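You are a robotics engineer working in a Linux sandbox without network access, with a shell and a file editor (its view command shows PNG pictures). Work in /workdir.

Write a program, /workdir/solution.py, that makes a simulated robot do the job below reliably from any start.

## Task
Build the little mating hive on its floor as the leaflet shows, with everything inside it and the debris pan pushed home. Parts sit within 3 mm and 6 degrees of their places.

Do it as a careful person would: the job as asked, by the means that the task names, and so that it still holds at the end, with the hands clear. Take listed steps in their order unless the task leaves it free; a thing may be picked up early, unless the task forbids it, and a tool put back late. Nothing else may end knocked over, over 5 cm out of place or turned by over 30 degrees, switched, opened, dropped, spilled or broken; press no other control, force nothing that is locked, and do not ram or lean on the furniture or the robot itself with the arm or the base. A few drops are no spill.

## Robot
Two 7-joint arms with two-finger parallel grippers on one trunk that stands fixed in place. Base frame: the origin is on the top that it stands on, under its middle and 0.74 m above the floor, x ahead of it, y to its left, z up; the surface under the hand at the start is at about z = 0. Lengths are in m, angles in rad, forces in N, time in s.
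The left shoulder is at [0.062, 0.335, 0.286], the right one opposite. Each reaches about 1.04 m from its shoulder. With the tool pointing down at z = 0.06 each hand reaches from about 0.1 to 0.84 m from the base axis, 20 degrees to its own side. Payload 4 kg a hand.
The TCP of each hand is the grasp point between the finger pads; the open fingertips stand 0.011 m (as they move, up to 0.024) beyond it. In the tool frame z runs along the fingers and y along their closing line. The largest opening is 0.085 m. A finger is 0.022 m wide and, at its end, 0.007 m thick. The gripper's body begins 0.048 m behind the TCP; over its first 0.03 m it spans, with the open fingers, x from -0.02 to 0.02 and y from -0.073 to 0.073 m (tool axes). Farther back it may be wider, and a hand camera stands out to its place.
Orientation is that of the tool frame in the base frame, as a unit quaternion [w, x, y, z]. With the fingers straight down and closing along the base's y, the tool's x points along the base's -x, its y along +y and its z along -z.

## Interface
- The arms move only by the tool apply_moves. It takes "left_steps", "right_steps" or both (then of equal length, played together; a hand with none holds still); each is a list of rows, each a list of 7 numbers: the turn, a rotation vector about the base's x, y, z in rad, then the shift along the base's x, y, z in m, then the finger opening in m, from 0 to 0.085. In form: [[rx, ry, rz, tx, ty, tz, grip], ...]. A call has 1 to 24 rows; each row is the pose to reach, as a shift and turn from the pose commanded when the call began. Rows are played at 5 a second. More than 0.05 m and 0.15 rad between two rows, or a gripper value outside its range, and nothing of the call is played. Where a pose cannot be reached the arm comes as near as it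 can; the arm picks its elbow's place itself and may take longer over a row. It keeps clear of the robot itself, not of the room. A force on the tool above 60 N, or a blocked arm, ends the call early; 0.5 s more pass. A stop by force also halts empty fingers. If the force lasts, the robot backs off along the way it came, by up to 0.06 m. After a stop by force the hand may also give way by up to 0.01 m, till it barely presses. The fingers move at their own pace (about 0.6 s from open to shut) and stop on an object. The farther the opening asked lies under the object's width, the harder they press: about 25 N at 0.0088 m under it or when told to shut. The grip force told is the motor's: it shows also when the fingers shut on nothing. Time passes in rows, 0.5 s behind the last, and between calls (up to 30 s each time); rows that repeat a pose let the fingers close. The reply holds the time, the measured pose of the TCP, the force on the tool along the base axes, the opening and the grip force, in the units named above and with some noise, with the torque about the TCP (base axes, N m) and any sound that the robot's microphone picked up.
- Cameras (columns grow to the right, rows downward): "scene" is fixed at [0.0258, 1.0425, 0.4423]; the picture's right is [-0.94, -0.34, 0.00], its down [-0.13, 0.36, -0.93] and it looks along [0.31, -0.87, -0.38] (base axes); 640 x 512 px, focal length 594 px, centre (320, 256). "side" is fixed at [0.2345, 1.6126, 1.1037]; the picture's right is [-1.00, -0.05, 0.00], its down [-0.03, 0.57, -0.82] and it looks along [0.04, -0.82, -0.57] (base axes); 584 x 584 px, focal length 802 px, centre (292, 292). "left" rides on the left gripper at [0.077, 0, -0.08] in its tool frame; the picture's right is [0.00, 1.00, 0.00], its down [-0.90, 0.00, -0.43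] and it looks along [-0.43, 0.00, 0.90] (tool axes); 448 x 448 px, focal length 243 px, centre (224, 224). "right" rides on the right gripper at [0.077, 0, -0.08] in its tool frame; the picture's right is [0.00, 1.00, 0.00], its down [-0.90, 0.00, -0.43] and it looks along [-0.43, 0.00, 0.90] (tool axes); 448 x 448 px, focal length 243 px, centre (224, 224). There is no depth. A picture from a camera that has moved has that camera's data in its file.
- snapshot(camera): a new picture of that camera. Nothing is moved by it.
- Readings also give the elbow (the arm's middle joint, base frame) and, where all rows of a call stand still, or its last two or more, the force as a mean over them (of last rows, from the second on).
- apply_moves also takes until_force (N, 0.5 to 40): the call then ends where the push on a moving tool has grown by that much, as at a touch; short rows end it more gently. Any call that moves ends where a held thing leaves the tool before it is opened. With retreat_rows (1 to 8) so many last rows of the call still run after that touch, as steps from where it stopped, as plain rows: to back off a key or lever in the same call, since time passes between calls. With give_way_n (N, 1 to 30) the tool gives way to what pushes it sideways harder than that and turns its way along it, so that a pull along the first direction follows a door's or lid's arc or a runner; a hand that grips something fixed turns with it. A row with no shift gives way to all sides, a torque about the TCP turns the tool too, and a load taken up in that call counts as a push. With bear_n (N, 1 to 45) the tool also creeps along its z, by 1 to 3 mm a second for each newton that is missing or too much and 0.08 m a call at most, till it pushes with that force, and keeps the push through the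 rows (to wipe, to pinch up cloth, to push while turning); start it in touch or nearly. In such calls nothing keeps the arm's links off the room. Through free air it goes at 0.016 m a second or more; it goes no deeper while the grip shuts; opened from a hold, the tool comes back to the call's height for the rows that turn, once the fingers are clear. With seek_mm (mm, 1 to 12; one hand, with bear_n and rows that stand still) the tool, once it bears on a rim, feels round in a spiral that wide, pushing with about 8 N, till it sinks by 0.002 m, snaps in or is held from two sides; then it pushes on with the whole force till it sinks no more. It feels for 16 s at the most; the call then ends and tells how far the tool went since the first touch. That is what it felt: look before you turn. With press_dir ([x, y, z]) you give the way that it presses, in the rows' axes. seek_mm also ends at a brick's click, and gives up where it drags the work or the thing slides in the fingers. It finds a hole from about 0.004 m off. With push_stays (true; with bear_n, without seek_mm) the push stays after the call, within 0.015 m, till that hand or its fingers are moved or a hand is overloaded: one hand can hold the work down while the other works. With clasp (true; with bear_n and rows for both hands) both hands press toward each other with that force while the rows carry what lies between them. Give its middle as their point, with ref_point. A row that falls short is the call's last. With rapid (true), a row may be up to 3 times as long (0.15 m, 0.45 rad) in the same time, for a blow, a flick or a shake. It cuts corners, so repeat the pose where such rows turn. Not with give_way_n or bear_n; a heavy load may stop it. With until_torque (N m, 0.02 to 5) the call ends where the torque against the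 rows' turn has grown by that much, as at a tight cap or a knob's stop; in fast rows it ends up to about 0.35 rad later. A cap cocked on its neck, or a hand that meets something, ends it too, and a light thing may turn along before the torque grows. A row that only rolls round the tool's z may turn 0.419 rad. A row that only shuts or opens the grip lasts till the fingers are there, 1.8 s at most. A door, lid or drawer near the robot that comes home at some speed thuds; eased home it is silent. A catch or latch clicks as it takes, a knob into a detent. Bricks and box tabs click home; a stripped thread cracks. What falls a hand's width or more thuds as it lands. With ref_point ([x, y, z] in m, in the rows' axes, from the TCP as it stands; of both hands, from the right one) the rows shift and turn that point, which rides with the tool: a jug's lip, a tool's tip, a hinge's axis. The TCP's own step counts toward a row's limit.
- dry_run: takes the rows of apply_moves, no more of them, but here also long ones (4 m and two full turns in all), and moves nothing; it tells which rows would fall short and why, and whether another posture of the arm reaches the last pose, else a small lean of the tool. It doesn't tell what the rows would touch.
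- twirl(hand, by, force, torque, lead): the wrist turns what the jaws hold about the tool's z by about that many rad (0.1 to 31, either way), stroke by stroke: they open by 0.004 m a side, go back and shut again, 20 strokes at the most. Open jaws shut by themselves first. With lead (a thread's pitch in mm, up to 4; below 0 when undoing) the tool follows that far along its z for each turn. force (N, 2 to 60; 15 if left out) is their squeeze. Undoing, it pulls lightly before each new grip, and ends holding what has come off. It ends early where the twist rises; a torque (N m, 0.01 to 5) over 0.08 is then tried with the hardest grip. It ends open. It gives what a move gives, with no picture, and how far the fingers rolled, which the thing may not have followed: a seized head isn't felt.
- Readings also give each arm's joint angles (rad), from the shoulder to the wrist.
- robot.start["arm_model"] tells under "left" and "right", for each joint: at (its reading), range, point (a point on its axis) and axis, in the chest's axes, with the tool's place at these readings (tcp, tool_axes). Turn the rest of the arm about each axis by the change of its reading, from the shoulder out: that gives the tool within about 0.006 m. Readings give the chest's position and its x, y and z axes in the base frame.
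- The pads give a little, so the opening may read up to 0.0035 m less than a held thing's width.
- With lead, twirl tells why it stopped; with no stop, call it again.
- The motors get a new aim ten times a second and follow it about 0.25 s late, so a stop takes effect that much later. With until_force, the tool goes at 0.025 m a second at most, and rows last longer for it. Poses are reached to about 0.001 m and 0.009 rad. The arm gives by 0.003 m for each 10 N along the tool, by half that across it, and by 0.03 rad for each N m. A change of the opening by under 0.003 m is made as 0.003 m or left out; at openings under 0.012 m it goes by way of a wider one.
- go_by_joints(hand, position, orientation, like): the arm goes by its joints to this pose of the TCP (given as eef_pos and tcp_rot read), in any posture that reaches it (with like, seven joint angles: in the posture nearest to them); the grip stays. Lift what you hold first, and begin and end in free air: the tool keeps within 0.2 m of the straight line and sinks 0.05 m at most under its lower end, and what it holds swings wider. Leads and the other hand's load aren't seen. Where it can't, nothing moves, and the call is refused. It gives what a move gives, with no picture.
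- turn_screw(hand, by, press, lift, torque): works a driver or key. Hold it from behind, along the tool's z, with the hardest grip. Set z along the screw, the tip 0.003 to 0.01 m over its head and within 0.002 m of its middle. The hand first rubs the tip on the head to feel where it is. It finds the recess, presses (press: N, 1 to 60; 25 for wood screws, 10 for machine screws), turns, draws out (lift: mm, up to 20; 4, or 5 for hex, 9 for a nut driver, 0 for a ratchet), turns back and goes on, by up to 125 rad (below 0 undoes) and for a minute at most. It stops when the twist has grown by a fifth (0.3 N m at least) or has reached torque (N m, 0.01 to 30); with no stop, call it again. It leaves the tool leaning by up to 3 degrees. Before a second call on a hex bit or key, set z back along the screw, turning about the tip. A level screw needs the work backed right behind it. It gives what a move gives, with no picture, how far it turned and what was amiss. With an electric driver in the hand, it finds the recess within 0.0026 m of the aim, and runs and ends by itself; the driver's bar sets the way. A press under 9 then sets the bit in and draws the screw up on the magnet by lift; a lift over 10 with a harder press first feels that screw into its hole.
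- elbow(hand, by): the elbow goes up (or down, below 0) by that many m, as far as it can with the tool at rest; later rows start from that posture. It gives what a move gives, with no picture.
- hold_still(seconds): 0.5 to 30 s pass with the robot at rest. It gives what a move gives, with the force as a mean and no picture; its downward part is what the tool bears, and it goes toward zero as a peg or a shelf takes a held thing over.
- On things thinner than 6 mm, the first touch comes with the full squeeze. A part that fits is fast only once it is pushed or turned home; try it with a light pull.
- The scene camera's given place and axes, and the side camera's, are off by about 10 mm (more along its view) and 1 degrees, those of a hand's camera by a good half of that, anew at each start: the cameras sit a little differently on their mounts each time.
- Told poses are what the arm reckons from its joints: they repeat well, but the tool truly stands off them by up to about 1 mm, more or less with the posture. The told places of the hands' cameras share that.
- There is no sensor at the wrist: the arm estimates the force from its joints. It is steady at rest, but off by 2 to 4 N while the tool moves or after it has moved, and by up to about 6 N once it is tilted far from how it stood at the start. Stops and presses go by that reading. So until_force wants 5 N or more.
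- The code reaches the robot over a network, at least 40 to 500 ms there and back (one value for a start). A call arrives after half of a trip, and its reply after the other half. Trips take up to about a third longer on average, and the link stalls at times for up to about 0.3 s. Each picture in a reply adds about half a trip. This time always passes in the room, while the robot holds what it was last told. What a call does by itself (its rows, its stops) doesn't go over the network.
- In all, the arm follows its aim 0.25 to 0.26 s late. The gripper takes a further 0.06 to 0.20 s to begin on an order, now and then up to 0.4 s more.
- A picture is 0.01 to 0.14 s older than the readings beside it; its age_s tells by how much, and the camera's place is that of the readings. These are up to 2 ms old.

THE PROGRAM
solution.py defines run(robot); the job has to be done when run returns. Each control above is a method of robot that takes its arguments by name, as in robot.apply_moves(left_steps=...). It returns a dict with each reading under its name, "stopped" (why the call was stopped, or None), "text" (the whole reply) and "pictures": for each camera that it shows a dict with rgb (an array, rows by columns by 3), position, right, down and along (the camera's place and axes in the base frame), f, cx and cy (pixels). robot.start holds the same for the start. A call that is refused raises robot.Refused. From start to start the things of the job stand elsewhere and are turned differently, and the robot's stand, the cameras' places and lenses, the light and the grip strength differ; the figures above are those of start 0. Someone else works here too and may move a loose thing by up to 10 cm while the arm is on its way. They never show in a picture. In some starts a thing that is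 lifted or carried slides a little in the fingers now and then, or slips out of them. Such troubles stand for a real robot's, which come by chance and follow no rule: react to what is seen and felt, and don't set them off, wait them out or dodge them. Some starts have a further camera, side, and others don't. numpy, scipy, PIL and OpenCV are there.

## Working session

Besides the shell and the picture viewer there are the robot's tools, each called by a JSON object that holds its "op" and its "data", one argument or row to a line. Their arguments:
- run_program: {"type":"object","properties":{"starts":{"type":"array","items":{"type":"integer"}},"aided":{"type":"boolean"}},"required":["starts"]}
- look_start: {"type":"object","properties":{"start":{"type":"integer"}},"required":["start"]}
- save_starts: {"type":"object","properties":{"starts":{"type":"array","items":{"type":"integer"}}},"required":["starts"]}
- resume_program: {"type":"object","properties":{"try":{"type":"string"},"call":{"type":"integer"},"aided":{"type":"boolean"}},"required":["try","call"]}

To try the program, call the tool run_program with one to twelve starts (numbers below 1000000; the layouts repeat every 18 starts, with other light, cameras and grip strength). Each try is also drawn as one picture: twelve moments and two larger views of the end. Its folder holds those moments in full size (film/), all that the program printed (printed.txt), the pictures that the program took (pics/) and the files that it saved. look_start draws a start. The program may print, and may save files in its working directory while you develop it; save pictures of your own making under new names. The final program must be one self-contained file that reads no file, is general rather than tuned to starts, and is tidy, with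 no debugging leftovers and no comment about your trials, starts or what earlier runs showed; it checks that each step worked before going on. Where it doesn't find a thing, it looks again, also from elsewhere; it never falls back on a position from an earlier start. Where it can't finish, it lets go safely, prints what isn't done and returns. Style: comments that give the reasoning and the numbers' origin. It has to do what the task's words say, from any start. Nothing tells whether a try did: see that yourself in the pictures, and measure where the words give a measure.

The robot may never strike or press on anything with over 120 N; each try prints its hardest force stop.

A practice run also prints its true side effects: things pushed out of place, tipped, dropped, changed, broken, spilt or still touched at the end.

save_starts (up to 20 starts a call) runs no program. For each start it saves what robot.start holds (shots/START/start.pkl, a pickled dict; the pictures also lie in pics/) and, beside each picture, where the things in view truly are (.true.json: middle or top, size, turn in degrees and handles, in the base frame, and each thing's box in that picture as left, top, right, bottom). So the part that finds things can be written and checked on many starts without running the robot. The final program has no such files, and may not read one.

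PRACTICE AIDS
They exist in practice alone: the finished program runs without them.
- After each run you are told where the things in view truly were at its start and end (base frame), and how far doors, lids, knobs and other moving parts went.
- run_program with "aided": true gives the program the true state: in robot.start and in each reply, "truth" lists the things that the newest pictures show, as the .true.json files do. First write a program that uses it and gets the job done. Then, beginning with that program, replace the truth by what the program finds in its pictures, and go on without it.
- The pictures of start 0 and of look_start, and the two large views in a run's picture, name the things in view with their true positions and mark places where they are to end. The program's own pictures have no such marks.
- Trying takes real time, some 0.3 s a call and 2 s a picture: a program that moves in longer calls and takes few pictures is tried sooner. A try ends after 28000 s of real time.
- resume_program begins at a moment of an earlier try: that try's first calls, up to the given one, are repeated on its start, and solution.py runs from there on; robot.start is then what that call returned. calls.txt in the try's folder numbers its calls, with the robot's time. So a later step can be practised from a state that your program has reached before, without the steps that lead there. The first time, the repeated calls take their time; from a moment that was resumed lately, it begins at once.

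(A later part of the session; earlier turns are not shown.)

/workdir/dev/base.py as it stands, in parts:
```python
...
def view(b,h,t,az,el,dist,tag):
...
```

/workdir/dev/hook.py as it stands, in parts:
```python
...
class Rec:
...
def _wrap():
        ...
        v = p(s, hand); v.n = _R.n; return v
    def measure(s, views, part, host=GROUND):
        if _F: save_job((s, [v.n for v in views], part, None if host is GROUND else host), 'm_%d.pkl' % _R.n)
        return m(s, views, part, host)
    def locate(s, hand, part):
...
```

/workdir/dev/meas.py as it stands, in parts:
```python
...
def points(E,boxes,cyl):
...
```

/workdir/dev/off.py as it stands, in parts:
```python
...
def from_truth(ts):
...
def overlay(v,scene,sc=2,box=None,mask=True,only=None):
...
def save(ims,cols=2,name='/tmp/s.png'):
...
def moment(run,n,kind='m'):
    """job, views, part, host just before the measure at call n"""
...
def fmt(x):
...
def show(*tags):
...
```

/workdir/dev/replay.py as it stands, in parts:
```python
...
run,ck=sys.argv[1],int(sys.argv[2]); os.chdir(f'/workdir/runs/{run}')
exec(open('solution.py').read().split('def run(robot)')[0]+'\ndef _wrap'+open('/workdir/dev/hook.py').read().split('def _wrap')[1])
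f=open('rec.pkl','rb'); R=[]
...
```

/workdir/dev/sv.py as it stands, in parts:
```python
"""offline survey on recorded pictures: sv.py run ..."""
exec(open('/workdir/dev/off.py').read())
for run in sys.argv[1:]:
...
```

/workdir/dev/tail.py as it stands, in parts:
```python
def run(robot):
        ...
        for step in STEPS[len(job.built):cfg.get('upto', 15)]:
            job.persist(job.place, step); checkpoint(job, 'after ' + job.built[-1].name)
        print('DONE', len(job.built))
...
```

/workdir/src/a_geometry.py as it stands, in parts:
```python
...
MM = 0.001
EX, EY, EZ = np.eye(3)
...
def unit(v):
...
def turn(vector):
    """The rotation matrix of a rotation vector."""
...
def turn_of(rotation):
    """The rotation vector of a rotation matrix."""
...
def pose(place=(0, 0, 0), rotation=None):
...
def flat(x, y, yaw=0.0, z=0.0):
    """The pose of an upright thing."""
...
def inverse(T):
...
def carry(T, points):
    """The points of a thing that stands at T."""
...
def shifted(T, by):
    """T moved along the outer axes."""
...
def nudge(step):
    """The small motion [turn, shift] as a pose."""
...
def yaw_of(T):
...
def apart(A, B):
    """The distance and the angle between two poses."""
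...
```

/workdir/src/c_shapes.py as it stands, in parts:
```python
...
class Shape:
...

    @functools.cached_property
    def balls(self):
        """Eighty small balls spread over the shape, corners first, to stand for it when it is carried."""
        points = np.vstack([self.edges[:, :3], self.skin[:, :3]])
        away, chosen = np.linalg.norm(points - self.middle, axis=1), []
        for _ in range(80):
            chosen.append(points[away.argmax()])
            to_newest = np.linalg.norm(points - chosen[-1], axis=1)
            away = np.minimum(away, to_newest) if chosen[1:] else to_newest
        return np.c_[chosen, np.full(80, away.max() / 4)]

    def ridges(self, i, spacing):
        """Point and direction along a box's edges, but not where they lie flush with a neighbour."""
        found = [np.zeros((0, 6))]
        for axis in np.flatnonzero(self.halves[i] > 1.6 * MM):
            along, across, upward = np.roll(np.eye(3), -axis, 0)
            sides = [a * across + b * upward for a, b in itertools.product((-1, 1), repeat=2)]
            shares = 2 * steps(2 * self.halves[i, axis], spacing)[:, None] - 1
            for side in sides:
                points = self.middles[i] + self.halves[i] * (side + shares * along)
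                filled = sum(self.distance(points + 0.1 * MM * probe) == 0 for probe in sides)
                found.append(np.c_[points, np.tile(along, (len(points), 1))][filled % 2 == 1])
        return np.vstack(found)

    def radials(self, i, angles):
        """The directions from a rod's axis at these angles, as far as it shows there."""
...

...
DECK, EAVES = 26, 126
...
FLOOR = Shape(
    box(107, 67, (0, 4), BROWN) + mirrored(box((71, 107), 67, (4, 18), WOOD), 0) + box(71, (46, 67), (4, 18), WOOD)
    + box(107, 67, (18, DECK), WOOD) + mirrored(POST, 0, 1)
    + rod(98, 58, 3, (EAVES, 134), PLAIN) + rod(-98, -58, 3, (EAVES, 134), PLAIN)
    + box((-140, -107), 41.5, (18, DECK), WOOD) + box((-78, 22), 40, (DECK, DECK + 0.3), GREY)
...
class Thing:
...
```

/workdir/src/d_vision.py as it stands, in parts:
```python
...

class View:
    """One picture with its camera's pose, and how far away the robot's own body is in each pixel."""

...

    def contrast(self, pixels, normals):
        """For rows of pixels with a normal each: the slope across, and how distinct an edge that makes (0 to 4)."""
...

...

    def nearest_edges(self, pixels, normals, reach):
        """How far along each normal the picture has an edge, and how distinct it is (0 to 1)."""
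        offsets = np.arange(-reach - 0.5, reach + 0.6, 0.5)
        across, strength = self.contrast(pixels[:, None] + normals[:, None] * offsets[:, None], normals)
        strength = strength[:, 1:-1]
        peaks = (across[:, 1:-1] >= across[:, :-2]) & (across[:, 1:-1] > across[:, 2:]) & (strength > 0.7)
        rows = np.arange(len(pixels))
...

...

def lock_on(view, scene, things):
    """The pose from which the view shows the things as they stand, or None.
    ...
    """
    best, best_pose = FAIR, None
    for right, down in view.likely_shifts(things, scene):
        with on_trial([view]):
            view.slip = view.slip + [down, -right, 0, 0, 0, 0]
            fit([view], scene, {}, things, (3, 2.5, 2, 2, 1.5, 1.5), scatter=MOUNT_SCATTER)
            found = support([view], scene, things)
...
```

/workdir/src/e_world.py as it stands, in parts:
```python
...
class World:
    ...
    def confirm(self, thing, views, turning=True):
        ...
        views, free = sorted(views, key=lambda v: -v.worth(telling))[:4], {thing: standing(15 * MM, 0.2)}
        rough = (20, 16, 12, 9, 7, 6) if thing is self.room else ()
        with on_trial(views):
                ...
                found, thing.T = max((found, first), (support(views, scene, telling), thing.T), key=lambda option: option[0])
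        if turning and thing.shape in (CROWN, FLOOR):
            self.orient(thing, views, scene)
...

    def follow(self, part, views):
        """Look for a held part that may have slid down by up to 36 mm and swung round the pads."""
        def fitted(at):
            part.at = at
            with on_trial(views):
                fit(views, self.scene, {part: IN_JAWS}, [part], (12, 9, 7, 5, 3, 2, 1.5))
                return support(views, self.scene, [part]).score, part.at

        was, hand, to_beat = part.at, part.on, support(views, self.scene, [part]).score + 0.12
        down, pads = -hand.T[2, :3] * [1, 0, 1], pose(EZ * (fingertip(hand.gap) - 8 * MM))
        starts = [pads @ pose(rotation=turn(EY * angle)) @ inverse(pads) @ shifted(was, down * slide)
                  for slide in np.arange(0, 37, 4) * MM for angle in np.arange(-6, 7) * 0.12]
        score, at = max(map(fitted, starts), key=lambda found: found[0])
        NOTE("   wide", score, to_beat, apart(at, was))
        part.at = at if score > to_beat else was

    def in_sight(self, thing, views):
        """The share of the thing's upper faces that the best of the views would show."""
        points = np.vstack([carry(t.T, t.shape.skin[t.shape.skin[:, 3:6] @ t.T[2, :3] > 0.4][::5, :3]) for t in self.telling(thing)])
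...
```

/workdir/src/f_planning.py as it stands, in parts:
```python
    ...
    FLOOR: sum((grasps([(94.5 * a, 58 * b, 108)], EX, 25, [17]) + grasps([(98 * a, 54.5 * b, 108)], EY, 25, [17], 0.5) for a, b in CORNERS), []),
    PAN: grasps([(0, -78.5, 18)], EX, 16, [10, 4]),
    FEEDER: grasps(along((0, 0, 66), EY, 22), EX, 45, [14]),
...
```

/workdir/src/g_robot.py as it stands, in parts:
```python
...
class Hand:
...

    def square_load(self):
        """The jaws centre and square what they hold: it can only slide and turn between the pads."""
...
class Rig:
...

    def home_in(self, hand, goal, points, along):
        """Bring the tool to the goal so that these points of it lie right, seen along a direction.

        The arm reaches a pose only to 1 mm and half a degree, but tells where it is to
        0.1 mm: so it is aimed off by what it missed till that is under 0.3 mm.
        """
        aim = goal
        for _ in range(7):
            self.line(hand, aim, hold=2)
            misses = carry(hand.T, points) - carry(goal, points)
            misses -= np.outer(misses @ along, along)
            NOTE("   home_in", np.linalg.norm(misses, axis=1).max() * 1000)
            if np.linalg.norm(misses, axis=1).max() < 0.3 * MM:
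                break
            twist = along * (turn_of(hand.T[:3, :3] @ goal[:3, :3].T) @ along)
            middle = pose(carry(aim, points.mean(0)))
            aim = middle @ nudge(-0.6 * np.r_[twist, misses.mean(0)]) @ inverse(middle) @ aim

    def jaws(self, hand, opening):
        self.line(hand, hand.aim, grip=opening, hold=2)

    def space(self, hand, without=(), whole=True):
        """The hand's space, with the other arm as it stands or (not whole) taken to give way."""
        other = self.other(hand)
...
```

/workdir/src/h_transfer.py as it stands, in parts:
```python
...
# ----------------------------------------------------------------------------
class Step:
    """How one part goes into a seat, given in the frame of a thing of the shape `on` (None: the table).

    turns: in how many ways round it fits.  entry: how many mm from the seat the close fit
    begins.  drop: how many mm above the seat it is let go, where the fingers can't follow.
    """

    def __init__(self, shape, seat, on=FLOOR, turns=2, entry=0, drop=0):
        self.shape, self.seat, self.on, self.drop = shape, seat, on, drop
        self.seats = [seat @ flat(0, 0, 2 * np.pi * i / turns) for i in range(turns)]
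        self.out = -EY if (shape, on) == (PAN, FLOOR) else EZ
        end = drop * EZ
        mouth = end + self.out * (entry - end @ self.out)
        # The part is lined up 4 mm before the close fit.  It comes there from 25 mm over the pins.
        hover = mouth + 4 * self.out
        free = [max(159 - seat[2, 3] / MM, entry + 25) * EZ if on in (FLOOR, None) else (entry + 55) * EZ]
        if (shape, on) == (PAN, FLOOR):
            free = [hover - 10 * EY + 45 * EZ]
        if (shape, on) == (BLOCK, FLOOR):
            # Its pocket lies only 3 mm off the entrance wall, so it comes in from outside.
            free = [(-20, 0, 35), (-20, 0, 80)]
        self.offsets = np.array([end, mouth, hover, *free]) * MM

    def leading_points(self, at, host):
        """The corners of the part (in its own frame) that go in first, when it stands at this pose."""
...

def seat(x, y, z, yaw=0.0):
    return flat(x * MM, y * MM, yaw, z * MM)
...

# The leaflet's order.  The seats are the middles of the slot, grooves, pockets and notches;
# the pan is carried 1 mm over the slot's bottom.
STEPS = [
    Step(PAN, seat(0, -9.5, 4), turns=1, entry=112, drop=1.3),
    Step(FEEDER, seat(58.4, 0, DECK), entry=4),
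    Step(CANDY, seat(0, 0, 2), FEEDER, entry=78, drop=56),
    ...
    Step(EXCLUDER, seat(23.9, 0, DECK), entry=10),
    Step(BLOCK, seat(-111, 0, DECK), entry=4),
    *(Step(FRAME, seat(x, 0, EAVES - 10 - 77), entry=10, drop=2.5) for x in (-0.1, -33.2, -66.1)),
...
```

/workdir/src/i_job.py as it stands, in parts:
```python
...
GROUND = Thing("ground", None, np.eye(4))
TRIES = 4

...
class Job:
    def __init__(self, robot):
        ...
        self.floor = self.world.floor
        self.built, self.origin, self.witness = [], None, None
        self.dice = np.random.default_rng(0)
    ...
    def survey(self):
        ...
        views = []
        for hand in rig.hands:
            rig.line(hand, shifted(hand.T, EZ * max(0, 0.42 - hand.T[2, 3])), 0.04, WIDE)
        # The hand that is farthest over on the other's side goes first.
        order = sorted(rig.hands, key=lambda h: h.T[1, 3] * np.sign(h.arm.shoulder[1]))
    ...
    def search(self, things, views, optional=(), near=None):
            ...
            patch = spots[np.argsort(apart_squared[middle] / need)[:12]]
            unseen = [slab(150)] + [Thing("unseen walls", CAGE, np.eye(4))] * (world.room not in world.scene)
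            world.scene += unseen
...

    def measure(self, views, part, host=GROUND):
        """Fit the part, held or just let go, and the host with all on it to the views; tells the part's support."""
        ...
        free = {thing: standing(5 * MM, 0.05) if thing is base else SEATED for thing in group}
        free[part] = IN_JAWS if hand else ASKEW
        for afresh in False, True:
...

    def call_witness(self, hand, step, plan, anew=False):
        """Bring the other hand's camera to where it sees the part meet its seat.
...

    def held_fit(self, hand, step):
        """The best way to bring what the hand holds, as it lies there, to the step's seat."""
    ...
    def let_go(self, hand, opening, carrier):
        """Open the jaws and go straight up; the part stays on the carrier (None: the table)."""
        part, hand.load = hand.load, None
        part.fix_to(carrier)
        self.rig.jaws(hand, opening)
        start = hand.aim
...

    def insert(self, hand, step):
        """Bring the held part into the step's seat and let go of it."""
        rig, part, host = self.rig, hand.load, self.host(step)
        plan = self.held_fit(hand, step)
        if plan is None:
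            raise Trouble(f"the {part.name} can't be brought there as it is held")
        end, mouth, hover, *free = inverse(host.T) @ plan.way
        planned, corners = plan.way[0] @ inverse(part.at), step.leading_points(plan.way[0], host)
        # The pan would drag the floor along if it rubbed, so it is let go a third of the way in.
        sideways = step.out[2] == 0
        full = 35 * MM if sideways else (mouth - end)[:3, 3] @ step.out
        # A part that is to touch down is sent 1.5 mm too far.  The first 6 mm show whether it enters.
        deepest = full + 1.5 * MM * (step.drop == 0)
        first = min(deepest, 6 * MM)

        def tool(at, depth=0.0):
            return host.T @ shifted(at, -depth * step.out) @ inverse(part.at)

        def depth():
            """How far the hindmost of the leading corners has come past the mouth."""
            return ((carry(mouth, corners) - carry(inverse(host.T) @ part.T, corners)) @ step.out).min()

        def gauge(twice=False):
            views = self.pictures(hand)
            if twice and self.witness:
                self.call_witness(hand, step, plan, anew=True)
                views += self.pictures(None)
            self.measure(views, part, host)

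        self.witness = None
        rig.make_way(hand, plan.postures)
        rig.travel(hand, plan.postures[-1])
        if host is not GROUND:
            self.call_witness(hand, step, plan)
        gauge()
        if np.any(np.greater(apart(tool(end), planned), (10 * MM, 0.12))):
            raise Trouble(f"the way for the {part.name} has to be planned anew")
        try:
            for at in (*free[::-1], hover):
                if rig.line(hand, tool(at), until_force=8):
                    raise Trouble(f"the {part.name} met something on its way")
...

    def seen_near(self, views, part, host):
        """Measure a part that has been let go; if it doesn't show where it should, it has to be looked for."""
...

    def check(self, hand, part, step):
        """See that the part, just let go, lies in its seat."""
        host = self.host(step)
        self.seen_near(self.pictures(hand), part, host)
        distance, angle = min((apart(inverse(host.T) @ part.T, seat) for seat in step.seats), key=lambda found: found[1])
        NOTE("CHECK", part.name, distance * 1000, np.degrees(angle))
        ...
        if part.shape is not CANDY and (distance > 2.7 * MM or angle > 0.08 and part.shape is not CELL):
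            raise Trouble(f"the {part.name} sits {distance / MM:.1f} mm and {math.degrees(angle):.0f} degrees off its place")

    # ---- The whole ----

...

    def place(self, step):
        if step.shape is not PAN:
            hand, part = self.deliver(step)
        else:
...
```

```bash
cd /workdir && cat > /tmp/b.py <<'E'
exec(open('/workdir/dev/off.py').read())
show('confirm')
job,V,part,host=moment('018_start17',158); W=job.world; F=W.floor
print(fmt(F.T), [ (t['name'],t['centre'],t['yaw']) for t in V[1].truth if 'floor' in t['name']], fmt(from_truth([t for t in V[1].truth if 'floor' in t['name']])[0].T))
mid=F.middle(); W.forget(F); F.T=np.eye(4)
within=lambda p: np.linalg.norm(p-mid[:2],axis=1)<MOVED
for vs in (V,V[1:]):
    t=time.time(); print([fmt(x) for x in likely_places(vs,W.scene,[F],within,4)],time.time()-t)
print(W.find(F,V,(mid,MOVED)))
save([overlay(v,W.scene+[F],2,only=[F]) for v in V])
E
python3 /tmp/b.py
```

```text
<251.7 56.7 0.3 r -0.04 -0.07 72.02> [('hive floor', [0.225, 0.048, 0.067], 72.0)] <230.1 63.7 0.0 r 0.00 0.00 72.00>
['<229.7 62.1 0.0 r 0.00 0.00 81.22>', '<320.5 -15.7 0.0 r -0.00 -0.00 -107.56>', '<314.0 42.7 0.0 r 0.00 0.00 151.46>'] 0.33587002754211426
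['<229.7 62.1 0.0 r 0.00 0.00 81.22>', '<320.5 -15.7 0.0 r -0.00 -0.00 -107.56>', '<314.0 55.7 0.0 r 0.00 0.00 164.63>'] 0.2134866714477539
confirm floor <230.1 62.6 -0.0 r -0.10 0.04 80.83> [0.25 0.25 0.897 4354]
confirm floor <321.0 -15.6 -0.2 r 0.15 -0.14 -107.51> [0.104 0.122 0.457 5108]
confirm floor <314.2 42.5 -0.0 r -0.03 0.05 151.25> [0.0604 0.0727 0.431 4514]
False
```

```bash
cd /workdir && cat > /tmp/b.py <<'E'
exec(open('/workdir/dev/off.py').read())
job,V,part,host=moment('018_start17',158); W=job.world; F=W.floor
truth=from_truth([t for t in V[1].truth if 'floor' in t['name']])[0].T
sc=W.scene
for reaches in [(4,3,2,1.5,1.5),(8,6,5,4,3,2,1.5,1.5),(12,9,7,5,4,3,2,1.5,1.5),(20,16,12,9,7,6,4,3,2,1.5,1.5)]:
    o=[]; t=time.time()
    for d,a in [(4,0),(8,0),(12,0),(20,0),(0,2),(0,4),(0,6),(0,9),(0,-4),(0,-9),(0,14)]:
        F.T=truth@flat(d*MM*.7,d*MM*.7,np.radians(a))
        with on_trial(V):
            fit(V,sc,{F:standing(15*MM,.2)},[F],reaches); o.append(round(support(V,sc,[F]).score,2))
    print(reaches,o,time.time()-t)
F.T=truth
save([overlay(v,W.scene,2,only=[F]) for v in V])
E
python3 /tmp/b.py
```

```text
(4, 3, 2, 1.5, 1.5) [np.float64(0.29), np.float64(0.23), np.float64(0.22), np.float64(0.21), np.float64(0.38), np.float64(0.34), np.float64(0.25), np.float64(0.24), np.float64(0.38), np.float64(0.23), np.float64(0.15)] 1.3910703659057617
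(8, 6, 5, 4, 3, 2, 1.5, 1.5) [np.float64(0.52), np.float64(0.23), np.float64(0.24), np.float64(0.23), np.float64(0.38), np.float64(0.36), np.float64(0.32), np.float64(0.25), np.float64(0.38), np.float64(0.24), np.float64(0.15)] 2.624591112136841
(12, 9, 7, 5, 4, 3, 2, 1.5, 1.5) [np.float64(0.67), np.float64(0.25), np.float64(0.25), np.float64(0.22), np.float64(0.49), np.float64(0.36), np.float64(0.33), np.float64(0.25), np.float64(0.38), np.float64(0.24), np.float64(0.15)] 2.96282958984375
(20, 16, 12, 9, 7, 6, 4, 3, 2, 1.5, 1.5) [np.float64(0.73), np.float64(0.43), np.float64(0.26), np.float64(0.22), np.float64(0.49), np.float64(0.3), np.float64(0.33), np.float64(0.26), np.float64(0.34), np.float64(0.27), np.float64(0.16)] 4.076581716537476
```

```bash
cd /workdir && python3 - <<'E'
import re
p='src/d_vision.py'; s=open(p).read()
a=s.index('    def contrast(self'); b=s.index('    def nearest_edges(')
s=s[:a]+'''    @functools.cached_property
    def edge_maps(self):
        """How distinct an edge each pixel has, for each of eight ways that it may run."""
        x, y = self.slopes
        xx, yy, xy = (np.einsum("ijk,ijk->ij", a, b) / 3 for a, b in ((x, x), (y, y), (x, y)))
        maps = []
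        for angle in np.arange(8) * np.pi / 8:
            along = (xx + yy) / 2 + (xx - yy) / 2 * math.cos(2 * angle) + xy * math.sin(2 * angle)
            maps.append(np.sqrt(distinct(np.sqrt(abs(xx + yy - along)), np.sqrt(abs(along)), self.faint)))
        return np.array(maps, np.float16)

    def agreement(self, things, scene, motions):
        """For each motion of the things: how distinct the picture's edges are under theirs, as a sum and a count."""
        edges = [(thing.T, self.edges_of(thing, scene)) for thing in things]
        ends = np.vstack([carry(T, np.stack([rows[:, :3], rows[:, :3] + MM * rows[:, 3:]], 1)) for T, rows in edges])
        ends = np.float32(ends[np.random.default_rng(0).permutation(len(ends))[:300]])
        to_camera = np.float32(inverse(self.T) @ motions)
        first, second = (ends[:, k] @ to_camera[:, :3, :3].swapaxes(1, 2) + to_camera[:, None, :3, 3] for k in (0, 1))
        pixels, shown = self.pixels(first), self.open_to(first)
        run = self.pixels(second) - pixels
        way = (np.arctan2(run[..., 1], run[..., 0]) * 8 / np.pi).round().astype(int) % 8
        column, row = np.moveaxis(np.where(shown[..., None], pixels + 0.5, 0).astype(int), -1, 0)
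        return np.array([(self.edge_maps[way, row, column] * shown).sum(1, float), shown.sum(1)])

'''+s[b:]
s=s.replace('''        across, strength = self.contrast(pixels[:, None] + normals[:, None] * offsets[:, None], normals)
        strength = strength[:, 1:-1]
''','''        places = pixels[:, None] + normals[:, None] * offsets[:, None]
        x, y = (look_up(slope, places, True) for slope in self.slopes)
        a, b = normals[:, None, :1], normals[:, None, 1:]
        across, along = np.sqrt(((x * a + y * b) ** 2).mean(2)), np.sqrt(((y * a - x * b) ** 2).mean(2))
        strength = distinct(across, along, look_up(self.faint, places).clip(1.5))[:, 1:-1]
''')
s=s.replace('''class View:''','''def distinct(across, along, faint):
    """How distinct an edge is (0 to 4), from the picture's slopes across and along it."""
    return ((across - 1.5 * along) / faint).clip(0, 4)


class View:''')
s=s.replace('''def lock_on(view''','''def likely_motions(views, scene, things, pivot, *spans):
    """The three motions that put the things' edges best on the pictures', out of a grid of them.

    The grid has turns about and shifts along the pivot's axes: a list of values for each.
    """
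    grid = np.stack(np.meshgrid(*spans, indexing="ij"), -1)
    rows = grid.reshape(-1, 6)
    motions = np.tile(np.eye(4), (len(rows), 1, 1))
    motions[:, :3, :3], motions[:, :3, 3] = Rotation.from_rotvec(rows[:, :3]).as_matrix(), rows[:, 3:]
    motions = pivot @ motions @ inverse(pivot)
    total, count = sum(view.agreement(things, scene, motions) for view in views)
    # A few points may lie on edges by chance.
    scores = total / (count + 30)
    peaks = np.flatnonzero((scores == ndimage.maximum_filter(scores.reshape(grid.shape[:-1]), 3).ravel()) & (count > 20))
    return motions[peaks[np.argsort(-scores[peaks])[:3]]]


def lock_on(view''')
s=s.replace('''    best, best_pose = FAIR, None
    for right, down in view.likely_shifts(things, scene):
        with on_trial([view]):
            view.slip = view.slip + [down, -right, 0, 0, 0, 0]
''','''    best, best_pose, pixels = FAIR, None, np.arange(-12, 13) / view.f
    for motion in likely_motions([view], scene, things, view.T, pixels, pixels, 0, 0, 0, 0):
        with on_trial([view]):
            view.slip = view.slip - np.r_[turn_of(inverse(view.T) @ motion @ view.T), 0, 0, 0]
''')
open(p,'w').write(s)

p='src/e_world.py'; s=open(p).read()
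a=s.index('        rough = (20'); b=s.index('        if turning and thing.shape')
s=s[:a]+'''        start, around = thing.T, np.linspace(-1, 1, 13) * (4 * MM + 0.08 * thing.shape.radius)

        def fitted(motion, carefully=False):
            thing.T = motion @ start
            with on_trial(views):
                if carefully:
                    careful_fit(views, scene, free, [telling])
                else:
                    fit(views, scene, free, telling, (20, 16, 12, 9, 7, 6) * (thing is self.room) + (4, 3, 2, 1.5, 1.5))
                return support(views, scene, telling), thing.T

        found, thing.T = best = fitted(np.eye(4))
        if found.score < GOOD and found.colours > 0.3 and thing is not self.room:
            thing.T = start
            motions = likely_motions(views, scene, telling, pose(thing.middle()), 0, 0, np.linspace(-0.2, 0.2, 21), around, around, 0)
            found, thing.T = best = max([best, *map(fitted, motions[:2])], key=lambda option: option[0])
            if 0.25 < found.score < GOOD:
                found, thing.T = max(best, fitted(thing.T @ inverse(start), True), key=lambda option: option[0])
'''+s[b:]
a=s.index('    def follow('); b=s.index('    def in_sight(')
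s=s[:a]+'''    def follow(self, part, views):
        """Look for a held part that may have slid by up to 36 mm and swung round the pads."""
        def fitted(motion):
            part.T = motion @ was
            with on_trial(views):
                careful_fit(views, self.scene, {part: IN_JAWS}, [[part]])
                return support(views, self.scene, [part]).score, part.T

        was, hand, to_beat = part.T, part.on, support(views, self.scene, [part]).score + 0.1
        # The frame between the pads, with its z as near to straight down as the slide can go.
        pads = hand.T @ pose(EZ * (fingertip(hand.gap) - 8 * MM), turn(EY * math.atan2(-hand.T[2, 0], -hand.T[2, 2])))
        motions = likely_motions(views, self.scene, [part], pads, 0, np.linspace(-0.7, 0.7, 57), 0,
                                 np.linspace(-4, 4, 5) * MM, 0, np.arange(-6, 37, 1.5) * MM)
        score, found = max(map(fitted, motions), key=lambda option: option[0], default=(0, was))
        NOTE("   wide", score, to_beat, apart(found, was))
        part.T = found if score > to_beat else was

'''+s[b:]
open(p,'w').write(s)
E
cat > /tmp/b.py <<'E'
exec(open('/workdir/dev/off.py').read())
job,V,part,host=moment('018_start17',158); W=job.world; F=W.floor
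truth=from_truth([t for t in V[1].truth if 'floor' in t['name']])[0].T
o=[]; t=time.time()
for d,a in [(0,0),(4,0),(8,0),(12,0),(20,0),(0,2),(0,4),(0,6),(0,9),(0,-4),(0,-9),(0,14)]:
    F.T=truth@flat(d*MM*.7,d*MM*.7,np.radians(a)); print(d,a,round(W.confirm(F,V),2),fmt(F.T))
print(time.time()-t)
E
python3 /tmp/b.py; cat dev/sv.py; time python3 dev/sv.py 018_start4 018_start1
```

```text
0 0 0.73 <230.1 62.8 0.1 r -0.01 -0.02 72.32>
4 0 0.7 <230.3 62.5 0.1 r 0.11 -0.02 72.27>
8 0 0.72 <230.4 63.2 0.2 r 0.04 -0.10 72.35>
12 0 0.73 <230.1 62.8 0.1 r -0.01 -0.02 72.32>
20 0 0 <231.6 64.1 0.1 r 0.02 0.20 71.30>
0 2 0.72 <230.2 62.9 0.1 r -0.01 -0.01 72.31>
0 4 0.73 <230.1 62.9 0.1 r -0.01 -0.02 72.32>
0 6 0.5 <228.6 63.5 -0.0 r -0.31 -0.11 73.32>
0 9 0.72 <230.0 62.7 0.1 r 0.01 -0.05 72.41>
0 -4 0.71 <230.3 63.0 0.1 r 0.00 0.03 72.35>
0 -9 0.73 <230.1 62.8 0.1 r -0.00 -0.02 72.32>
0 14 0 <230.1 63.8 -0.1 r -0.19 0.08 74.29>
8.517008066177368
"""offline survey on recorded pictures: sv.py run ..."""
exec(open('/workdir/dev/off.py').read())
for run in sys.argv[1:]:
    L=int(run.split('start')[1]); t0=time.time()
    job=Job(FakeRobot(pickle.load(open(f'/workdir/shots/{L%18}/start.pkl','rb')))); W=job.world; cams={h.name:h.camera for h in job.rig.hands}
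    if os.path.exists(f'/workdir/runs/{run}/rec.pkl'): V,_=rec_views(run,cams); V=[v for v in V if v.n<=int(min(int(f.split('_')[-1][:-4]) for f in glob.glob(f'/workdir/runs/{run}/ck_*.pkl')))]
    else: V=pic_views(run,cams)[:12]
    for h,c in cams.items(): c.learn_table([v for v in V[:8] if v.hand==h])
    W.find(W.room,V[:8]); job.first_calibration(V[:8]); e1={h:c.error.copy() for h,c in cams.items()}; t1=time.time()
    for t in [W.room,W.floor,W.wall_rack,W.frame_rack,W.crown,W.pan,W.roof,W.feeder,W.candy,W.block,W.cell,W.stand]:
        if t not in W.scene: W.find(t,V[:-4])
    t2=time.time(); job.calibrate(V)
    print('==',run,len(V),'cpu %.0f %.0f %.0f'%(t1-t0,t2-t1,time.time()-t2),'missing',[t.name for t in W.things if t not in W.scene and t is not W.table])
    for h,c in cams.items(): print('  ',h,np.round(e1[h]*1000,1),np.round(c.error*1000,1),'slip rms',np.round(np.sqrt(np.mean([v.slip**2 for v in V if v.hand==h],0))*1000,1))
    print('   sup',[round(support([v],W.scene,[W.floor]).edges,2) for v in V])
    tr=from_truth(true_things(L%18)); o=''
    for t in W.scene:
        c=[x for x in tr if x.shape is t.shape]
        if c and t.on is None:
            x=min(c,key=lambda x:np.linalg.norm(x.middle()-t.middle())); o+=' %s %.1f,%.1f (%.2f)'%(t.name.split()[-1][:5],*((t.middle()-x.middle())[:2]*1000),W.confirm(t,V,False))
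    print('  ',o,flush=True)
== 018_start4 12 cpu 7 16 7 missing ['cell stand']
   left [ 9.3 -8.8 -3.3  4.  -2.6  0.8] [ 9.9 -8.4 -4.3  3.7 -2.7  0.9] slip rms [0.6 0.9 0.4 0.3 0.5 0.3]
   right [ 4.   8.6 -9.5  3.9  6.1 -5.7] [ 3.4  8.2 -7.8  4.2  5.1 -6.3] slip rms [0.7 0.3 0.5 0.3 0.4 0.4]
   sup [np.float64(0.66), 0.0, np.float64(0.66), np.float64(0.63), np.float64(0.72), np.float64(0.73), np.float64(0.81), np.float64(0.78), np.float64(0.73), np.float64(0.72), np.float64(0.83), np.float64(0.76)]
    floor 0.0,-0.5 (0.76) board 0.2,-2.1 (0.79) pan -0.5,-1.5 (0.77) roof -0.2,0.0 (0.78) feede -1.1,-2.4 (0.73) candy -1.2,0.9 (0.77) block 0.8,-0.6 (0.69) cell 1.1,-0.2 (0.82)
== 018_start1 12 cpu 8 20 10 missing []
   left [ 2.2 -3.4  3.  -3.6 -0.1 -0.2] [ 1.8 -0.5  1.7 -4.3  0.1 -0.2] slip rms [2.1 1.8 0.8 0.6 0.8 0.5]
   right [ 7.3 -1.7 11.3 -2.6  0.2 -6.8] [ 7.2 -1.4  8.8 -2.5 -0.2 -6.6] slip rms [1.7 2.1 1.2 0.6 0.8 0.6]
   sup [np.float64(0.77), np.float64(0.74), np.float64(0.7), np.float64(0.76), np.float64(0.75), np.float64(0.73), np.float64(0.74), np.float64(0.75), np.float64(0.76), np.float64(0.78), np.float64(0.82), np.float64(0.82)]
    floor -1.4,0.0 (0.80) board -0.9,1.2 (0.87) pan 0.6,0.9 (0.81) roof -1.4,0.2 (0.66) feede -1.6,-0.1 (0.73) candy -2.0,0.5 (0.71) block -1.7,1.0 (0.81) cell -0.4,0.9 (0.80)
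real	1m13.005s
user	1m11.353s
sys	0m2.708s
```

```bash
cd /workdir && python3 - <<'E'
p='src/d_vision.py'; s=open(p).read()
a=s.index('def likely_motions('); b=s.index('def lock_on(')
s=s[:a]+'''def likely_motions(views, scene, things, pivot, *spans):
    """The three motions that put the things' edges best on the pictures', out of a grid of them.

    The grid has turns about and shifts along the pivot's axes: a list of values for each.
    Round its ten highest peaks it is gone through again, three times as finely.
    """
    def scored(grid):
        rows = grid.reshape(-1, 6)
        motions = np.tile(np.eye(4), (len(rows), 1, 1))
        motions[:, :3, :3], motions[:, :3, 3] = Rotation.from_rotvec(rows[:, :3]).as_matrix(), rows[:, 3:]
        total, count = sum(view.agreement(things, scene, pivot @ motions @ inverse(pivot)) for view in views)
        # A few points may lie on edges by chance.
        return (total / (count + 30) * (count > 20)).reshape(grid.shape[:-1])

    grid = np.stack(np.meshgrid(*spans, indexing="ij"), -1)
    scores = scored(grid)
    peaks = (scores == ndimage.maximum_filter(scores, 3)) & (scores > 0)
    if not peaks.any():
        return []
    thirds = [np.arange(-2, 3) * (span[1] - span[0]) / 3 if np.ndim(span) else [0] for span in spans]
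    grid = grid[peaks][np.argsort(-scores[peaks])[:10], None] + list(itertools.product(*thirds))
    scores = scored(grid)
    return [pivot @ nudge(grid[i, scores[i].argmax()]) @ inverse(pivot) for i in np.argsort(-scores.max(1))[:3]]


'''+s[b:]
s=s.replace("best, best_pose, pixels = FAIR, None, np.arange(-12, 13) / view.f","best, best_pose, pixels = FAIR, None, np.arange(-12, 13, 1.5) / view.f")
open(p,'w').write(s)
E
python3 /tmp/b.py
```

```text
0 0 0.73 <230.1 62.8 0.1 r -0.01 -0.02 72.32>
4 0 0.73 <230.1 62.8 0.1 r -0.01 -0.02 72.32>
8 0 0.73 <230.1 62.8 0.1 r -0.01 -0.02 72.32>
12 0 0.73 <230.1 62.8 0.1 r -0.01 -0.02 72.32>
20 0 0.5 <228.6 63.5 -0.0 r -0.33 -0.10 73.32>
0 2 0.73 <230.1 62.8 0.1 r -0.01 -0.02 72.32>
0 4 0.73 <230.1 62.8 0.1 r -0.01 -0.02 72.32>
0 6 0.73 <230.1 62.8 0.1 r -0.01 -0.03 72.33>
0 9 0.73 <230.1 62.8 0.1 r -0.01 -0.02 72.32>
0 -4 0.73 <230.1 62.8 0.1 r -0.01 -0.02 72.32>
0 -9 0.73 <230.1 62.8 0.1 r -0.01 -0.02 72.32>
0 14 0.5 <228.6 63.4 -0.0 r -0.37 -0.08 73.33>
8.033900022506714
```

```bash
cd /workdir && python3 - <<'E'
p='src/h_transfer.py'; s=open(p).read()
a=s.index('class Step:'); b=s.index('def seat(')
s=s[:a]+'''class Step:
    """How one part goes into a seat, given in the frame of a thing of the shape `on` (None: the table).

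    turns: in how many ways round it fits.  entry: how many mm above the seat the close fit
    begins.  drop: how many mm above the seat it is let go, where the fingers can't follow.
    free: the places (mm from the seat) by which it comes, the nearest first.
    """

    def __init__(self, shape, seat, on=FLOOR, turns=2, entry=0, drop=0, free=None):
        self.shape, self.seat, self.on, self.drop = shape, seat, on, drop
        self.seats = [seat @ flat(0, 0, 2 * np.pi * i / turns) for i in range(turns)]
        # The part is lined up 4 mm over the close fit.  It comes there from 25 mm over the pins.
        free = free or [EZ * (max(159 - seat[2, 3] / MM, entry + 25) if on in (FLOOR, None) else entry + 55)]
        self.offsets = np.array([EZ * drop, EZ * entry, EZ * (entry + 4), *free]) * MM
        # The corners of the part that go in first.
        corners = shape.middle + shape.half * np.array(list(itertools.product((1, -1), repeat=3)))
        self.corners = corners[np.argsort(corners @ seat[2, :3])[:4]]

    def ways(self, frame):
        """For each way round: the part's poses from where it is let go out to free air."""
        return [frame @ np.array([shifted(seat, by) for by in self.offsets]) for seat in self.seats]


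'''+s[b:]
s=s.replace('''# The leaflet's order.  The seats are the middles of the slot, grooves, pockets and notches;
# the pan is carried 1 mm over the slot's bottom.
STEPS = [
    Step(PAN, seat(0, -9.5, 4), turns=1, entry=112, drop=1.3),
''','''# The pan is set down 8 mm before its slot, lifted till its nose is 10 mm inside, and pushed home.
PAN_BEFORE = Step(PAN, seat(0, -130, 0), turns=1, free=[(0, -8, 45)])
PAN_STARTED, PAN_HOME = seat(0, -111.7, 4), seat(0, -9.5, 4)
# The leaflet's order.  The seats are the middles of the grooves, pockets and notches.
STEPS = [
    PAN_BEFORE,
''')
s=s.replace('''    Step(BLOCK, seat(-111, 0, DECK), entry=4),''','''    # Its pocket lies only 3 mm off the entrance wall, so the block comes in from outside.
    Step(BLOCK, seat(-111, 0, DECK), entry=4, free=[(-20, 0, 35), (-20, 0, 80)]),''')
open(p,'w').write(s)

p='src/f_planning.py'; s=open(p).read()
s=s.replace("    PAN: grasps([(0, -78.5, 18)], EX, 16, [10, 4]),","""    # Jaws that close along the pan keep it from swinging down about its knob.
    PAN: grasps([(0, -73, 21)], EY, 16, [8]) + grasps([(0, -78.5, 18)], EX, 16, [10, 4], 1.5),""")
open(p,'w').write(s)

p='src/g_robot.py'; s=open(p).read()
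a=s.index('    def home_in('); b=s.index('    def jaws(')
s=s[:a]+'''    def home_in(self, hand, goal, points, along):
        """Bring the tool to the goal so that these points of it lie right, seen along a direction.

        The arm reaches a pose only to 1 mm and half a degree, but tells where it is to
        0.1 mm: so it is aimed off by what it missed till that is under 0.25 mm.
        """
        aim = goal
        for _ in range(7):
            self.line(hand, aim, hold=2)
            misses = carry(hand.T, points) - carry(goal, points)
            worst = np.linalg.norm(np.cross(misses, along), axis=1).max()
            NOTE("   home_in", worst * 1000, turn_of(hand.T[:3, :3] @ goal[:3, :3].T) * 1000)
            if worst < 0.25 * MM:
                break
            middle = pose(carry(aim, points.mean(0)))
            aim = middle @ nudge(-0.6 * np.r_[turn_of(hand.T[:3, :3] @ goal[:3, :3].T), misses.mean(0)]) @ inverse(middle) @ aim

    def rise(self, hand, height):
        """Go straight up till the TCP is at least this high."""
        if hand.aim[2, 3] < height - MM:
            self.line(hand, shifted(hand.aim, EZ * (height - hand.aim[2, 3])))

'''+s[b:]
open(p,'w').write(s)

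p='src/i_job.py'; s=open(p).read()
s=s.replace('''        for hand in rig.hands:
            rig.line(hand, shifted(hand.T, EZ * max(0, 0.42 - hand.T[2, 3])), 0.04, WIDE)
''','''        for hand in rig.hands:
            rig.rise(hand, 0.42)
''')
s=s.replace('''            unseen = [slab(150)] + [''','''            for hand in rig.hands:
                rig.rise(hand, 0.2 + (2 * hand.load.shape.radius if hand.load else 0))
            unseen = [slab(150)] + [''')
s=s.replace("TRIES = 4","""TRIES = 6
# The slot is 14 mm high and the pan 11: the heights over its bottom at which the pan is tried.
PAN_LIFTS = 1.5 * MM, 2.5 * MM, 0.7 * MM, 3.3 * MM""")
s=s.replace("self.built, self.origin, self.witness = [], None, None","self.built, self.origin, self.witness, self.pan_tries = [], None, None, 0")
s=s.replace('''    def measure(self, views, part, host=GROUND):''','''    def measure(self, views, part, host=GROUND, doubt=ASKEW):''')
s=s.replace("free[part] = IN_JAWS if hand else ASKEW","free[part] = IN_JAWS if hand else doubt")
a=s.index('    def call_witness('); b=s.index('    def held_fit(')
s=s[:a]+'''    def call_witness(self, hand, points, postures, anew=False):
        """Bring the other hand's camera to where it sees these points, clear of the hand's postures.

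        A picture tells little along its line of sight.  The holder's own camera looks along
        the pads, so the witness looks across them; anew, it looks square to how it did before.
        """
        rig = self.rig
        across = unit([side * hand.T[:3, 1] + 0.7 * EZ for side in (1, -1)])
        before = unit((rig.other(hand).T @ MOUNT)[:3, 3] - points.mean(0))

        def dislike(directions):
            return 3 * (abs(directions @ before) if anew else 1 - (directions @ across.T).max(1))

        keep_off = hand.arm.balls(postures, WIDE, hand.load_balls()).reshape(-1, 4) + [0, 0, 0, 0.015]
        self.witness = rig.aim_camera(points, 0.15 + np.linalg.norm(points[0] - points.mean(0)), [rig.other(hand)], dislike, keep_off)
        NOTE("witness", self.witness and (inverse(self.floor.T) @ self.witness.T @ MOUNT)[:3, 3] * 1000)

    # ---- Taking ----

    def grip(self, part, transfer):
        """Close the jaws on the part.  It is looked at twice on the way down, in case it has been moved."""
        rig, hand, grasp, plan = self.rig, transfer.hand, transfer.grasp, transfer.take
        NOTE("TAKE", part.name, hand.name, "lean", np.degrees(np.arccos(-grasp.tool[2, 2])), grasp.tool[:3, 3] * 1000, grasp.tool[:3, 1], "open", plan.opening * 1000, "cost", transfer.cost)
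        planned, self.witness, hand.grasp = part.T, None, grasp
        on_part = inverse(planned) @ plan.way[0] @ grasp.tool
        rig.make_way(hand, plan.postures)
        rig.travel(hand, plan.postures[-1])
        rig.jaws(hand, plan.opening)
        try:
            for height in (plan.way[-1] - plan.way[0])[2, 3], 0.04, 0:
                if rig.line(hand, shifted(part.T @ on_part, EZ * height), until_force=7):
                    raise Trouble(f"the hand met something on its way to the {part.name}")
                if height:
                    self.locate(hand, part)
                    distance, angle = apart(part.T, planned)
                    if distance > 8 * MM or angle > 0.12:
                        raise Trouble(f"the {part.name} has moved")
            rig.jaws(hand, grasp.width - SQUEEZE.get(part.shape, 10 * MM))
            NOTE("gap", hand.gap * 1000, "of", grasp.width * 1000)
            if not hand.holds():
                rig.jaws(hand, plan.opening)
                raise Trouble(f"the jaws missed the {part.name}")
        except Trouble:
            rig.rise(hand, (plan.way[-1] @ grasp.tool)[2, 3])
            raise
        self.origin = None if part.on is self.floor else set_down(part, part.at, part.on)

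    def take(self, part, transfer):
        """Pick the part up, and see how it lies in the jaws."""
        rig, hand, way = self.rig, transfer.hand, transfer.take.way
        self.grip(part, transfer)
        hand.take_over(part)
        hand.square_load()
        start, gripped = hand.aim, part.at
        for height, row in (0.035, 0.007), ((way[-1] - way[0])[2, 3], 0.02):
            if rig.line(hand, shifted(start, EZ * height), row) or not hand.holds():
                raise Trouble(f"the {part.name} didn't come up")
        self.measure(self.pictures(hand), part)
        # A part that has slid toward the fingertips is put back and gripped afresh.
        slide = np.linalg.norm((part.at @ inverse(gripped))[:3, 3])
        NOTE("lifted", slide * 1000, np.degrees(apart(part.at, gripped)[1]))
        if slide > 6 * MM and self.origin:
            self.insert(hand, self.origin)
            raise Trouble(f"the {part.name} slid in the jaws")

'''+s[b:]
a=s.index('    def insert('); b=s.index('    def seen_near(')
s=s[:a]+'''    def insert(self, hand, step):
        """Bring the held part down into the step's seat and let go of it."""
        rig, part, host = self.rig, hand.load, self.host(step)
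        plan = self.held_fit(hand, step)
        if plan is None:
            raise Trouble(f"the {part.name} can't be brought there as it is held")
        end, mouth, hover, *free = inverse(host.T) @ plan.way
        planned, full = plan.way[0] @ inverse(part.at), (mouth - end)[2, 3]
        # A part that is to touch down is sent 1.5 mm too far.  The first 6 mm show whether it enters.
        deepest = full + 1.5 * MM * (step.drop == 0)
        first = min(deepest, 6 * MM)

        def tool(at, depth=0.0):
            return host.T @ shifted(at, -depth * EZ) @ inverse(part.at)

        def depth():
            """How far the highest of the leading corners has come past the mouth."""
            return (carry(mouth, step.corners) - carry(inverse(host.T) @ part.T, step.corners))[:, 2].min()

        def gauge(twice=False):
            views = self.pictures(hand)
            if twice and self.witness:
                self.call_witness(hand, carry(host.T @ hover, step.corners), plan.postures, anew=True)
                views += self.pictures(None)
            self.measure(views, part, host)

        self.witness = None
        rig.make_way(hand, plan.postures)
        rig.travel(hand, plan.postures[-1])
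        if host is not GROUND:
            self.call_witness(hand, carry(host.T @ hover, step.corners), plan.postures)
        gauge()
        if np.any(np.greater(apart(tool(end), planned), (10 * MM, 0.12))):
            raise Trouble(f"the way for the {part.name} has to be planned anew")
        try:
            for at in (*free[::-1], hover):
                if rig.line(hand, tool(at), until_force=8):
                    raise Trouble(f"the {part.name} met something on its way")
            for attempt in range(10 * (full > 0)):
                # The broad parts hide their seats from the holder's camera.
                gauge(twice=part.shape in (CROWN, ROOF) or attempt % 2)
                # The pictures may be off by a few tenths of a millimetre, which is all the
                # play that the grooves have: so further tries scatter ever more widely.
                scatter = self.dice.normal(0, 0.3 * MM * attempt ** 0.5, 3) * [1, 1, 0]
                rig.home_in(hand, tool(shifted(hover, scatter)), carry(part.at, step.corners), EZ)
                NOTE("lined up", attempt, inverse(host.T) @ part.T)
                stopped = rig.line(hand, shifted(hand.aim, -EZ * (first + (hover - mouth)[2, 3])), MM, until_force=6)
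                # A part that lands on a rim may slide or turn in the jaws unfelt.
                gauge()
                NOTE("entered", bool(stopped), depth() * 1000, hand.force)
                if depth() > min(full, first) - 2 * MM:
                    break
                rig.line(hand, tool(hover), 4 * MM)
            else:
                if full > 0:
                    raise Trouble(f"the {part.name} won't go in")
            for attempt in range(3 * (deepest > first or full == 0)):
                if depth() < full - 8 * MM:
                    rig.line(hand, tool(mouth, full - 4 * MM), until_force=10)
                if depth() > full - 8 * MM:
                    rig.line(hand, tool(mouth, deepest), MM, until_force=7)
                NOTE("seated", depth() * 1000, inverse(host.T) @ part.T, hand.force)
                if depth() < full - 2 * MM:
                    gauge()
                if depth() > full - 2 * MM or full == 0:
                    break
                rig.line(hand, tool(mouth, depth() - 3 * MM), 2 * MM)
            else:
                if deepest > first:
                    raise Trouble(f"the {part.name} sticks")
        except Trouble:
            for at in [hover] * int(depth() > -4 * MM) + free:
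                rig.line(hand, tool(at))
            raise
        self.let_go(hand, plan.opening, None if host is GROUND or step is PAN_BEFORE else host.on or host)
        # The part has sunk from where it was let go to its seat's level.
        part.T = host.T @ flat(*(inverse(host.T) @ part.T)[:2, 3], yaw_of(inverse(host.T @ step.seat) @ part.T) + yaw_of(step.seat), step.seat[2, 3]) if step.seat[2, 2] > 0.99 else host.T @ step.seat

    # ---- The pan ----

    def pan_within(self, side, angle, nearest, farthest):
        """Whether the pan lies this well in line with its slot, with its nose between these depths in it."""
        at = inverse(self.floor.T) @ self.world.pan.T
        depth = at[1, 3] + PAN.most[1] - FLOOR.least[1]
        return abs(at[0, 3]) < side and abs(yaw_of(at)) < angle and nearest < depth < farthest

    def pan_started(self):
        return self.pan_within(5 * MM, 0.1, 4 * MM, 0.12)

    def start_pan(self):
        """Lift the pan from before its slot and put its nose in.

        The slot leaves 1.5 mm of play each way, and the loose floor gives way to a miss unfelt.
        Pictures tell heights no better than that, but a lift from the table is exact.
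        """
        rig, pan, floor = self.rig, self.world.pan, self.floor
        inside = shifted(PAN_STARTED, EZ * PAN_LIFTS[self.pan_tries % len(PAN_LIFTS)])
        before, nose = shifted(inside, -14 * MM * EY), np.array([PAN.most * [side, 1, 0.2] for side in (1, -1)])
        transfer = best_transfer(rig, pan, [floor.T @ np.array([inside, before])], self.takes(pan))
        if transfer is None:
            raise Trouble("no hand can bring the debris pan into its slot")
        self.grip(pan, transfer)
        hand, self.pan_tries = transfer.hand, self.pan_tries + 1
        try:
            self.call_witness(hand, carry(pan.T, nose), np.array([hand.q, *transfer.give.postures]))
            pan.T = level(pan.T)
            self.measure(self.pictures(hand), pan, floor, standing(3 * MM, 0.05))
            hand.take_over(pan)
            # The pads lay the knob flat against themselves, but leave it turned as it is.
            pan.at = pose(rotation=turn(np.cross(pan.at[:3, 2], unit(pan.at[:3, 2] * [1, 0, 1])))) @ pan.at
            hand.grasp = hand.grasp_as_it_is()
            NOTE("pan gripped", inverse(floor.T) @ pan.T)
            rig.line(hand, shifted(hand.aim, EZ * inside[2, 3]), 2 * MM)
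            rig.home_in(hand, level(floor.T) @ before @ inverse(pan.at), carry(pan.at, nose), floor.T[:3, 1])
            NOTE("lined up", inverse(floor.T) @ pan.T)
            rig.line(hand, shifted(hand.aim, (floor.T @ (inside - before))[:3, 3]), 2 * MM, until_force=6)
            self.measure(self.pictures(hand), pan, floor)
            if not self.pan_started():
                rig.line(hand, shifted(hand.aim, -8 * MM * floor.T[:3, 1]), 4 * MM)
                rig.line(hand, shifted(hand.aim, -EZ * inside[2, 3]), 2 * MM, until_force=6)
                raise Trouble("the debris pan missed its slot")
        finally:
            self.let_go(hand, transfer.give.opening, None)
            pan.T = level(pan.T)

    def push_home(self):
        """Push the pan by its knob to the back of the slot, where the floor gives way by a few mm; tells the hand."""
        rig, pan = self.rig, self.world.pan
        start = shifted(PAN_HOME, EY * ((inverse(self.floor.T) @ pan.T - PAN_HOME)[1, 3] - 3 * MM))
        places = np.array([PAN_HOME, start, shifted(start, 0.06 * EZ)])
        options = [(plan, grasp, hand) for hand in rig.hands
                   for grasp, plan in fits(rig, hand, pan, self.floor.T @ places, PUSHES, [(0, 0)]).items()]
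        if not options:
            raise Trouble("no hand reaches the debris pan's knob")
        plan, grasp, hand = min(options, key=lambda option: option[0].cost + np.linalg.norm((option[0].postures[-1] - option[2].q) * LEVERS))
        NOTE("PUSH", hand.name, grasp.tool[:3, 3] * 1000, plan.cost)
        expected, self.witness = pan.T, None if self.witness is hand else self.witness
        rig.make_way(hand, plan.postures)
        rig.travel(hand, plan.postures[-1])
        self.seen_near(self.pictures(hand), pan, self.floor)
        if not self.pan_started() or math.dist(pan.T[:2, 3], expected[:2, 3]) > 4 * MM:
            raise Trouble("the debris pan isn't where it was let go")
        rig.jaws(hand, grasp.width)
        home, behind, _ = self.floor.T @ places @ grasp.tool
        inward = self.floor.T[:3, 1]
        try:
            if rig.line(hand, behind, until_force=7):
                raise Trouble("the hand met something on its way to the debris pan")
            rig.line(hand, shifted(home, 7 * MM * inward), 3 * MM, until_force=12)
            pan.on, pan.at = self.floor, PAN_HOME
            rig.line(hand, shifted(hand.aim, -10 * MM * inward))
        finally:
            rig.line(hand, shifted(hand.aim, 0.08 * EZ))
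            rig.jaws(hand, WIDE)
        return hand

    def place_pan(self, step):
        if self.holder() or not self.pan_within(8 * MM, 0.15, -0.03, 0.12):
            self.locate(*self.deliver(step))
        if not self.pan_started():
            self.start_pan()
        self.check(self.push_home(), self.world.pan, self.floor, [PAN_HOME])

    # ---- Checking ----

'''+s[b:]
s=s.replace('''    def check(self, hand, part, step):
        """See that the part, just let go, lies in its seat."""
        host = self.host(step)
''','''    def check(self, hand, part, host, seats):
        """See that the part, just let go, lies in one of these seats on the host."""
''').replace("for seat in step.seats), key=lambda found: found[1])","for seat in seats), key=lambda found: found[1])")
s=s.replace('''degrees off its place")
''','''degrees off its place")
        self.built.append(part)
''')
a=s.index('    def place(self, step):')
s=s[:a]+'''    def place(self, step):
        self.check(*self.deliver(step), self.host(step), step.seats)
'''
s=s.replace('''        part, hand.load = hand.load, None
        part.fix_to(carrier)
        self.rig.jaws(hand, opening)''','''        hand.hand_over(carrier)
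        self.rig.jaws(hand, opening)''')
s=s.replace('''            part, hand.load = hand.load, None
            part.fix_to(None)
            world.forget(part)''','''            world.forget(hand.load)
            hand.hand_over(None)''')
open(p,'w').write(s)
p='src/g_robot.py'; s=open(p).read()
s=s.replace('''    def square_load(self):''','''    def take_over(self, thing):
        thing.fix_to(self)
        self.load = thing

    def hand_over(self, carrier):
        if self.load:
            self.load.fix_to(carrier)
        self.load = None

    def square_load(self):''')
open(p,'w').write(s)
p='dev/hook.py'; s=open(p).read()
s=s.replace("def measure(s, views, part, host=GROUND):","def measure(s, views, part, host=GROUND, *a):").replace("return m(s, views, part, host)","return m(s, views, part, host, *a)")
open(p,'w').write(s)
p='dev/tail.py'; s=open(p).read()
s=s.replace("job.persist(job.place, step);","job.pan_tries = getattr(job, 'pan_tries', 0); job.persist(job.place_pan if step.shape is PAN else job.place, step);")
open(p,'w').write(s)
E
grep -n "part.T = host.T @ flat" src/i_job.py; cat dev/kin.py
```

```text
404:        part.T = host.T @ flat(*(inverse(host.T) @ part.T)[:2, 3], yaw_of(inverse(host.T @ step.seat) @ part.T) + yaw_of(step.seat), step.seat[2, 3]) if step.seat[2, 2] > 0.99 else host.T @ step.seat
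"""whole job on a kinematic robot with perfect knowledge: tests planning only"""
exec(open('/workdir/dev/off.py').read())
import traceback
V=len(sys.argv)>2
def NOTE(*a):
    if a[0] in('TROUBLE',) or (V and a[0] in ('TAKE','put down at')): print('   ',*['%.1f'%x if isinstance(x,float) else x for x in a if not (isinstance(x,np.ndarray) and x.ndim==2)],flush=True)
Job.locate=lambda s,h,p:None; Job.measure=lambda s,*a,**k:1; Job.check=lambda s,*a,**k:None
for L in eval(sys.argv[1]):
    W,_=true_world(L); r=KinRobot(pickle.load(open(f'/workdir/shots/{L}/start.pkl','rb'))); job=Job(r); job.world=job.rig.world=W; job.floor=W.floor; rig=job.rig
    for h in rig.hands:
        r.q[h.name]=h.arm.solve(pose((0.33,0.2*np.sign(h.arm.shoulder[1]),0.45),DOWN),0)[0][0]
    rig.call('hold_still',seconds=1)
    for h in rig.hands: h.aim=h.T
    Hand.holds=lambda s:True
    t0=time.time(); print('==',L,flush=True)
    try:
        site=job.choose_site()
        if site is not None: job.persist(job.move_floor,site)
        for st in STEPS: job.persist(job.place,st)
        print('   done calls',r.n,'sim %.0f cpu %.0f'%(r.t,time.time()-t0),flush=True)
    except Trouble as e: print('   GAVE UP',e,flush=True)
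    except Exception: traceback.print_exc()
```

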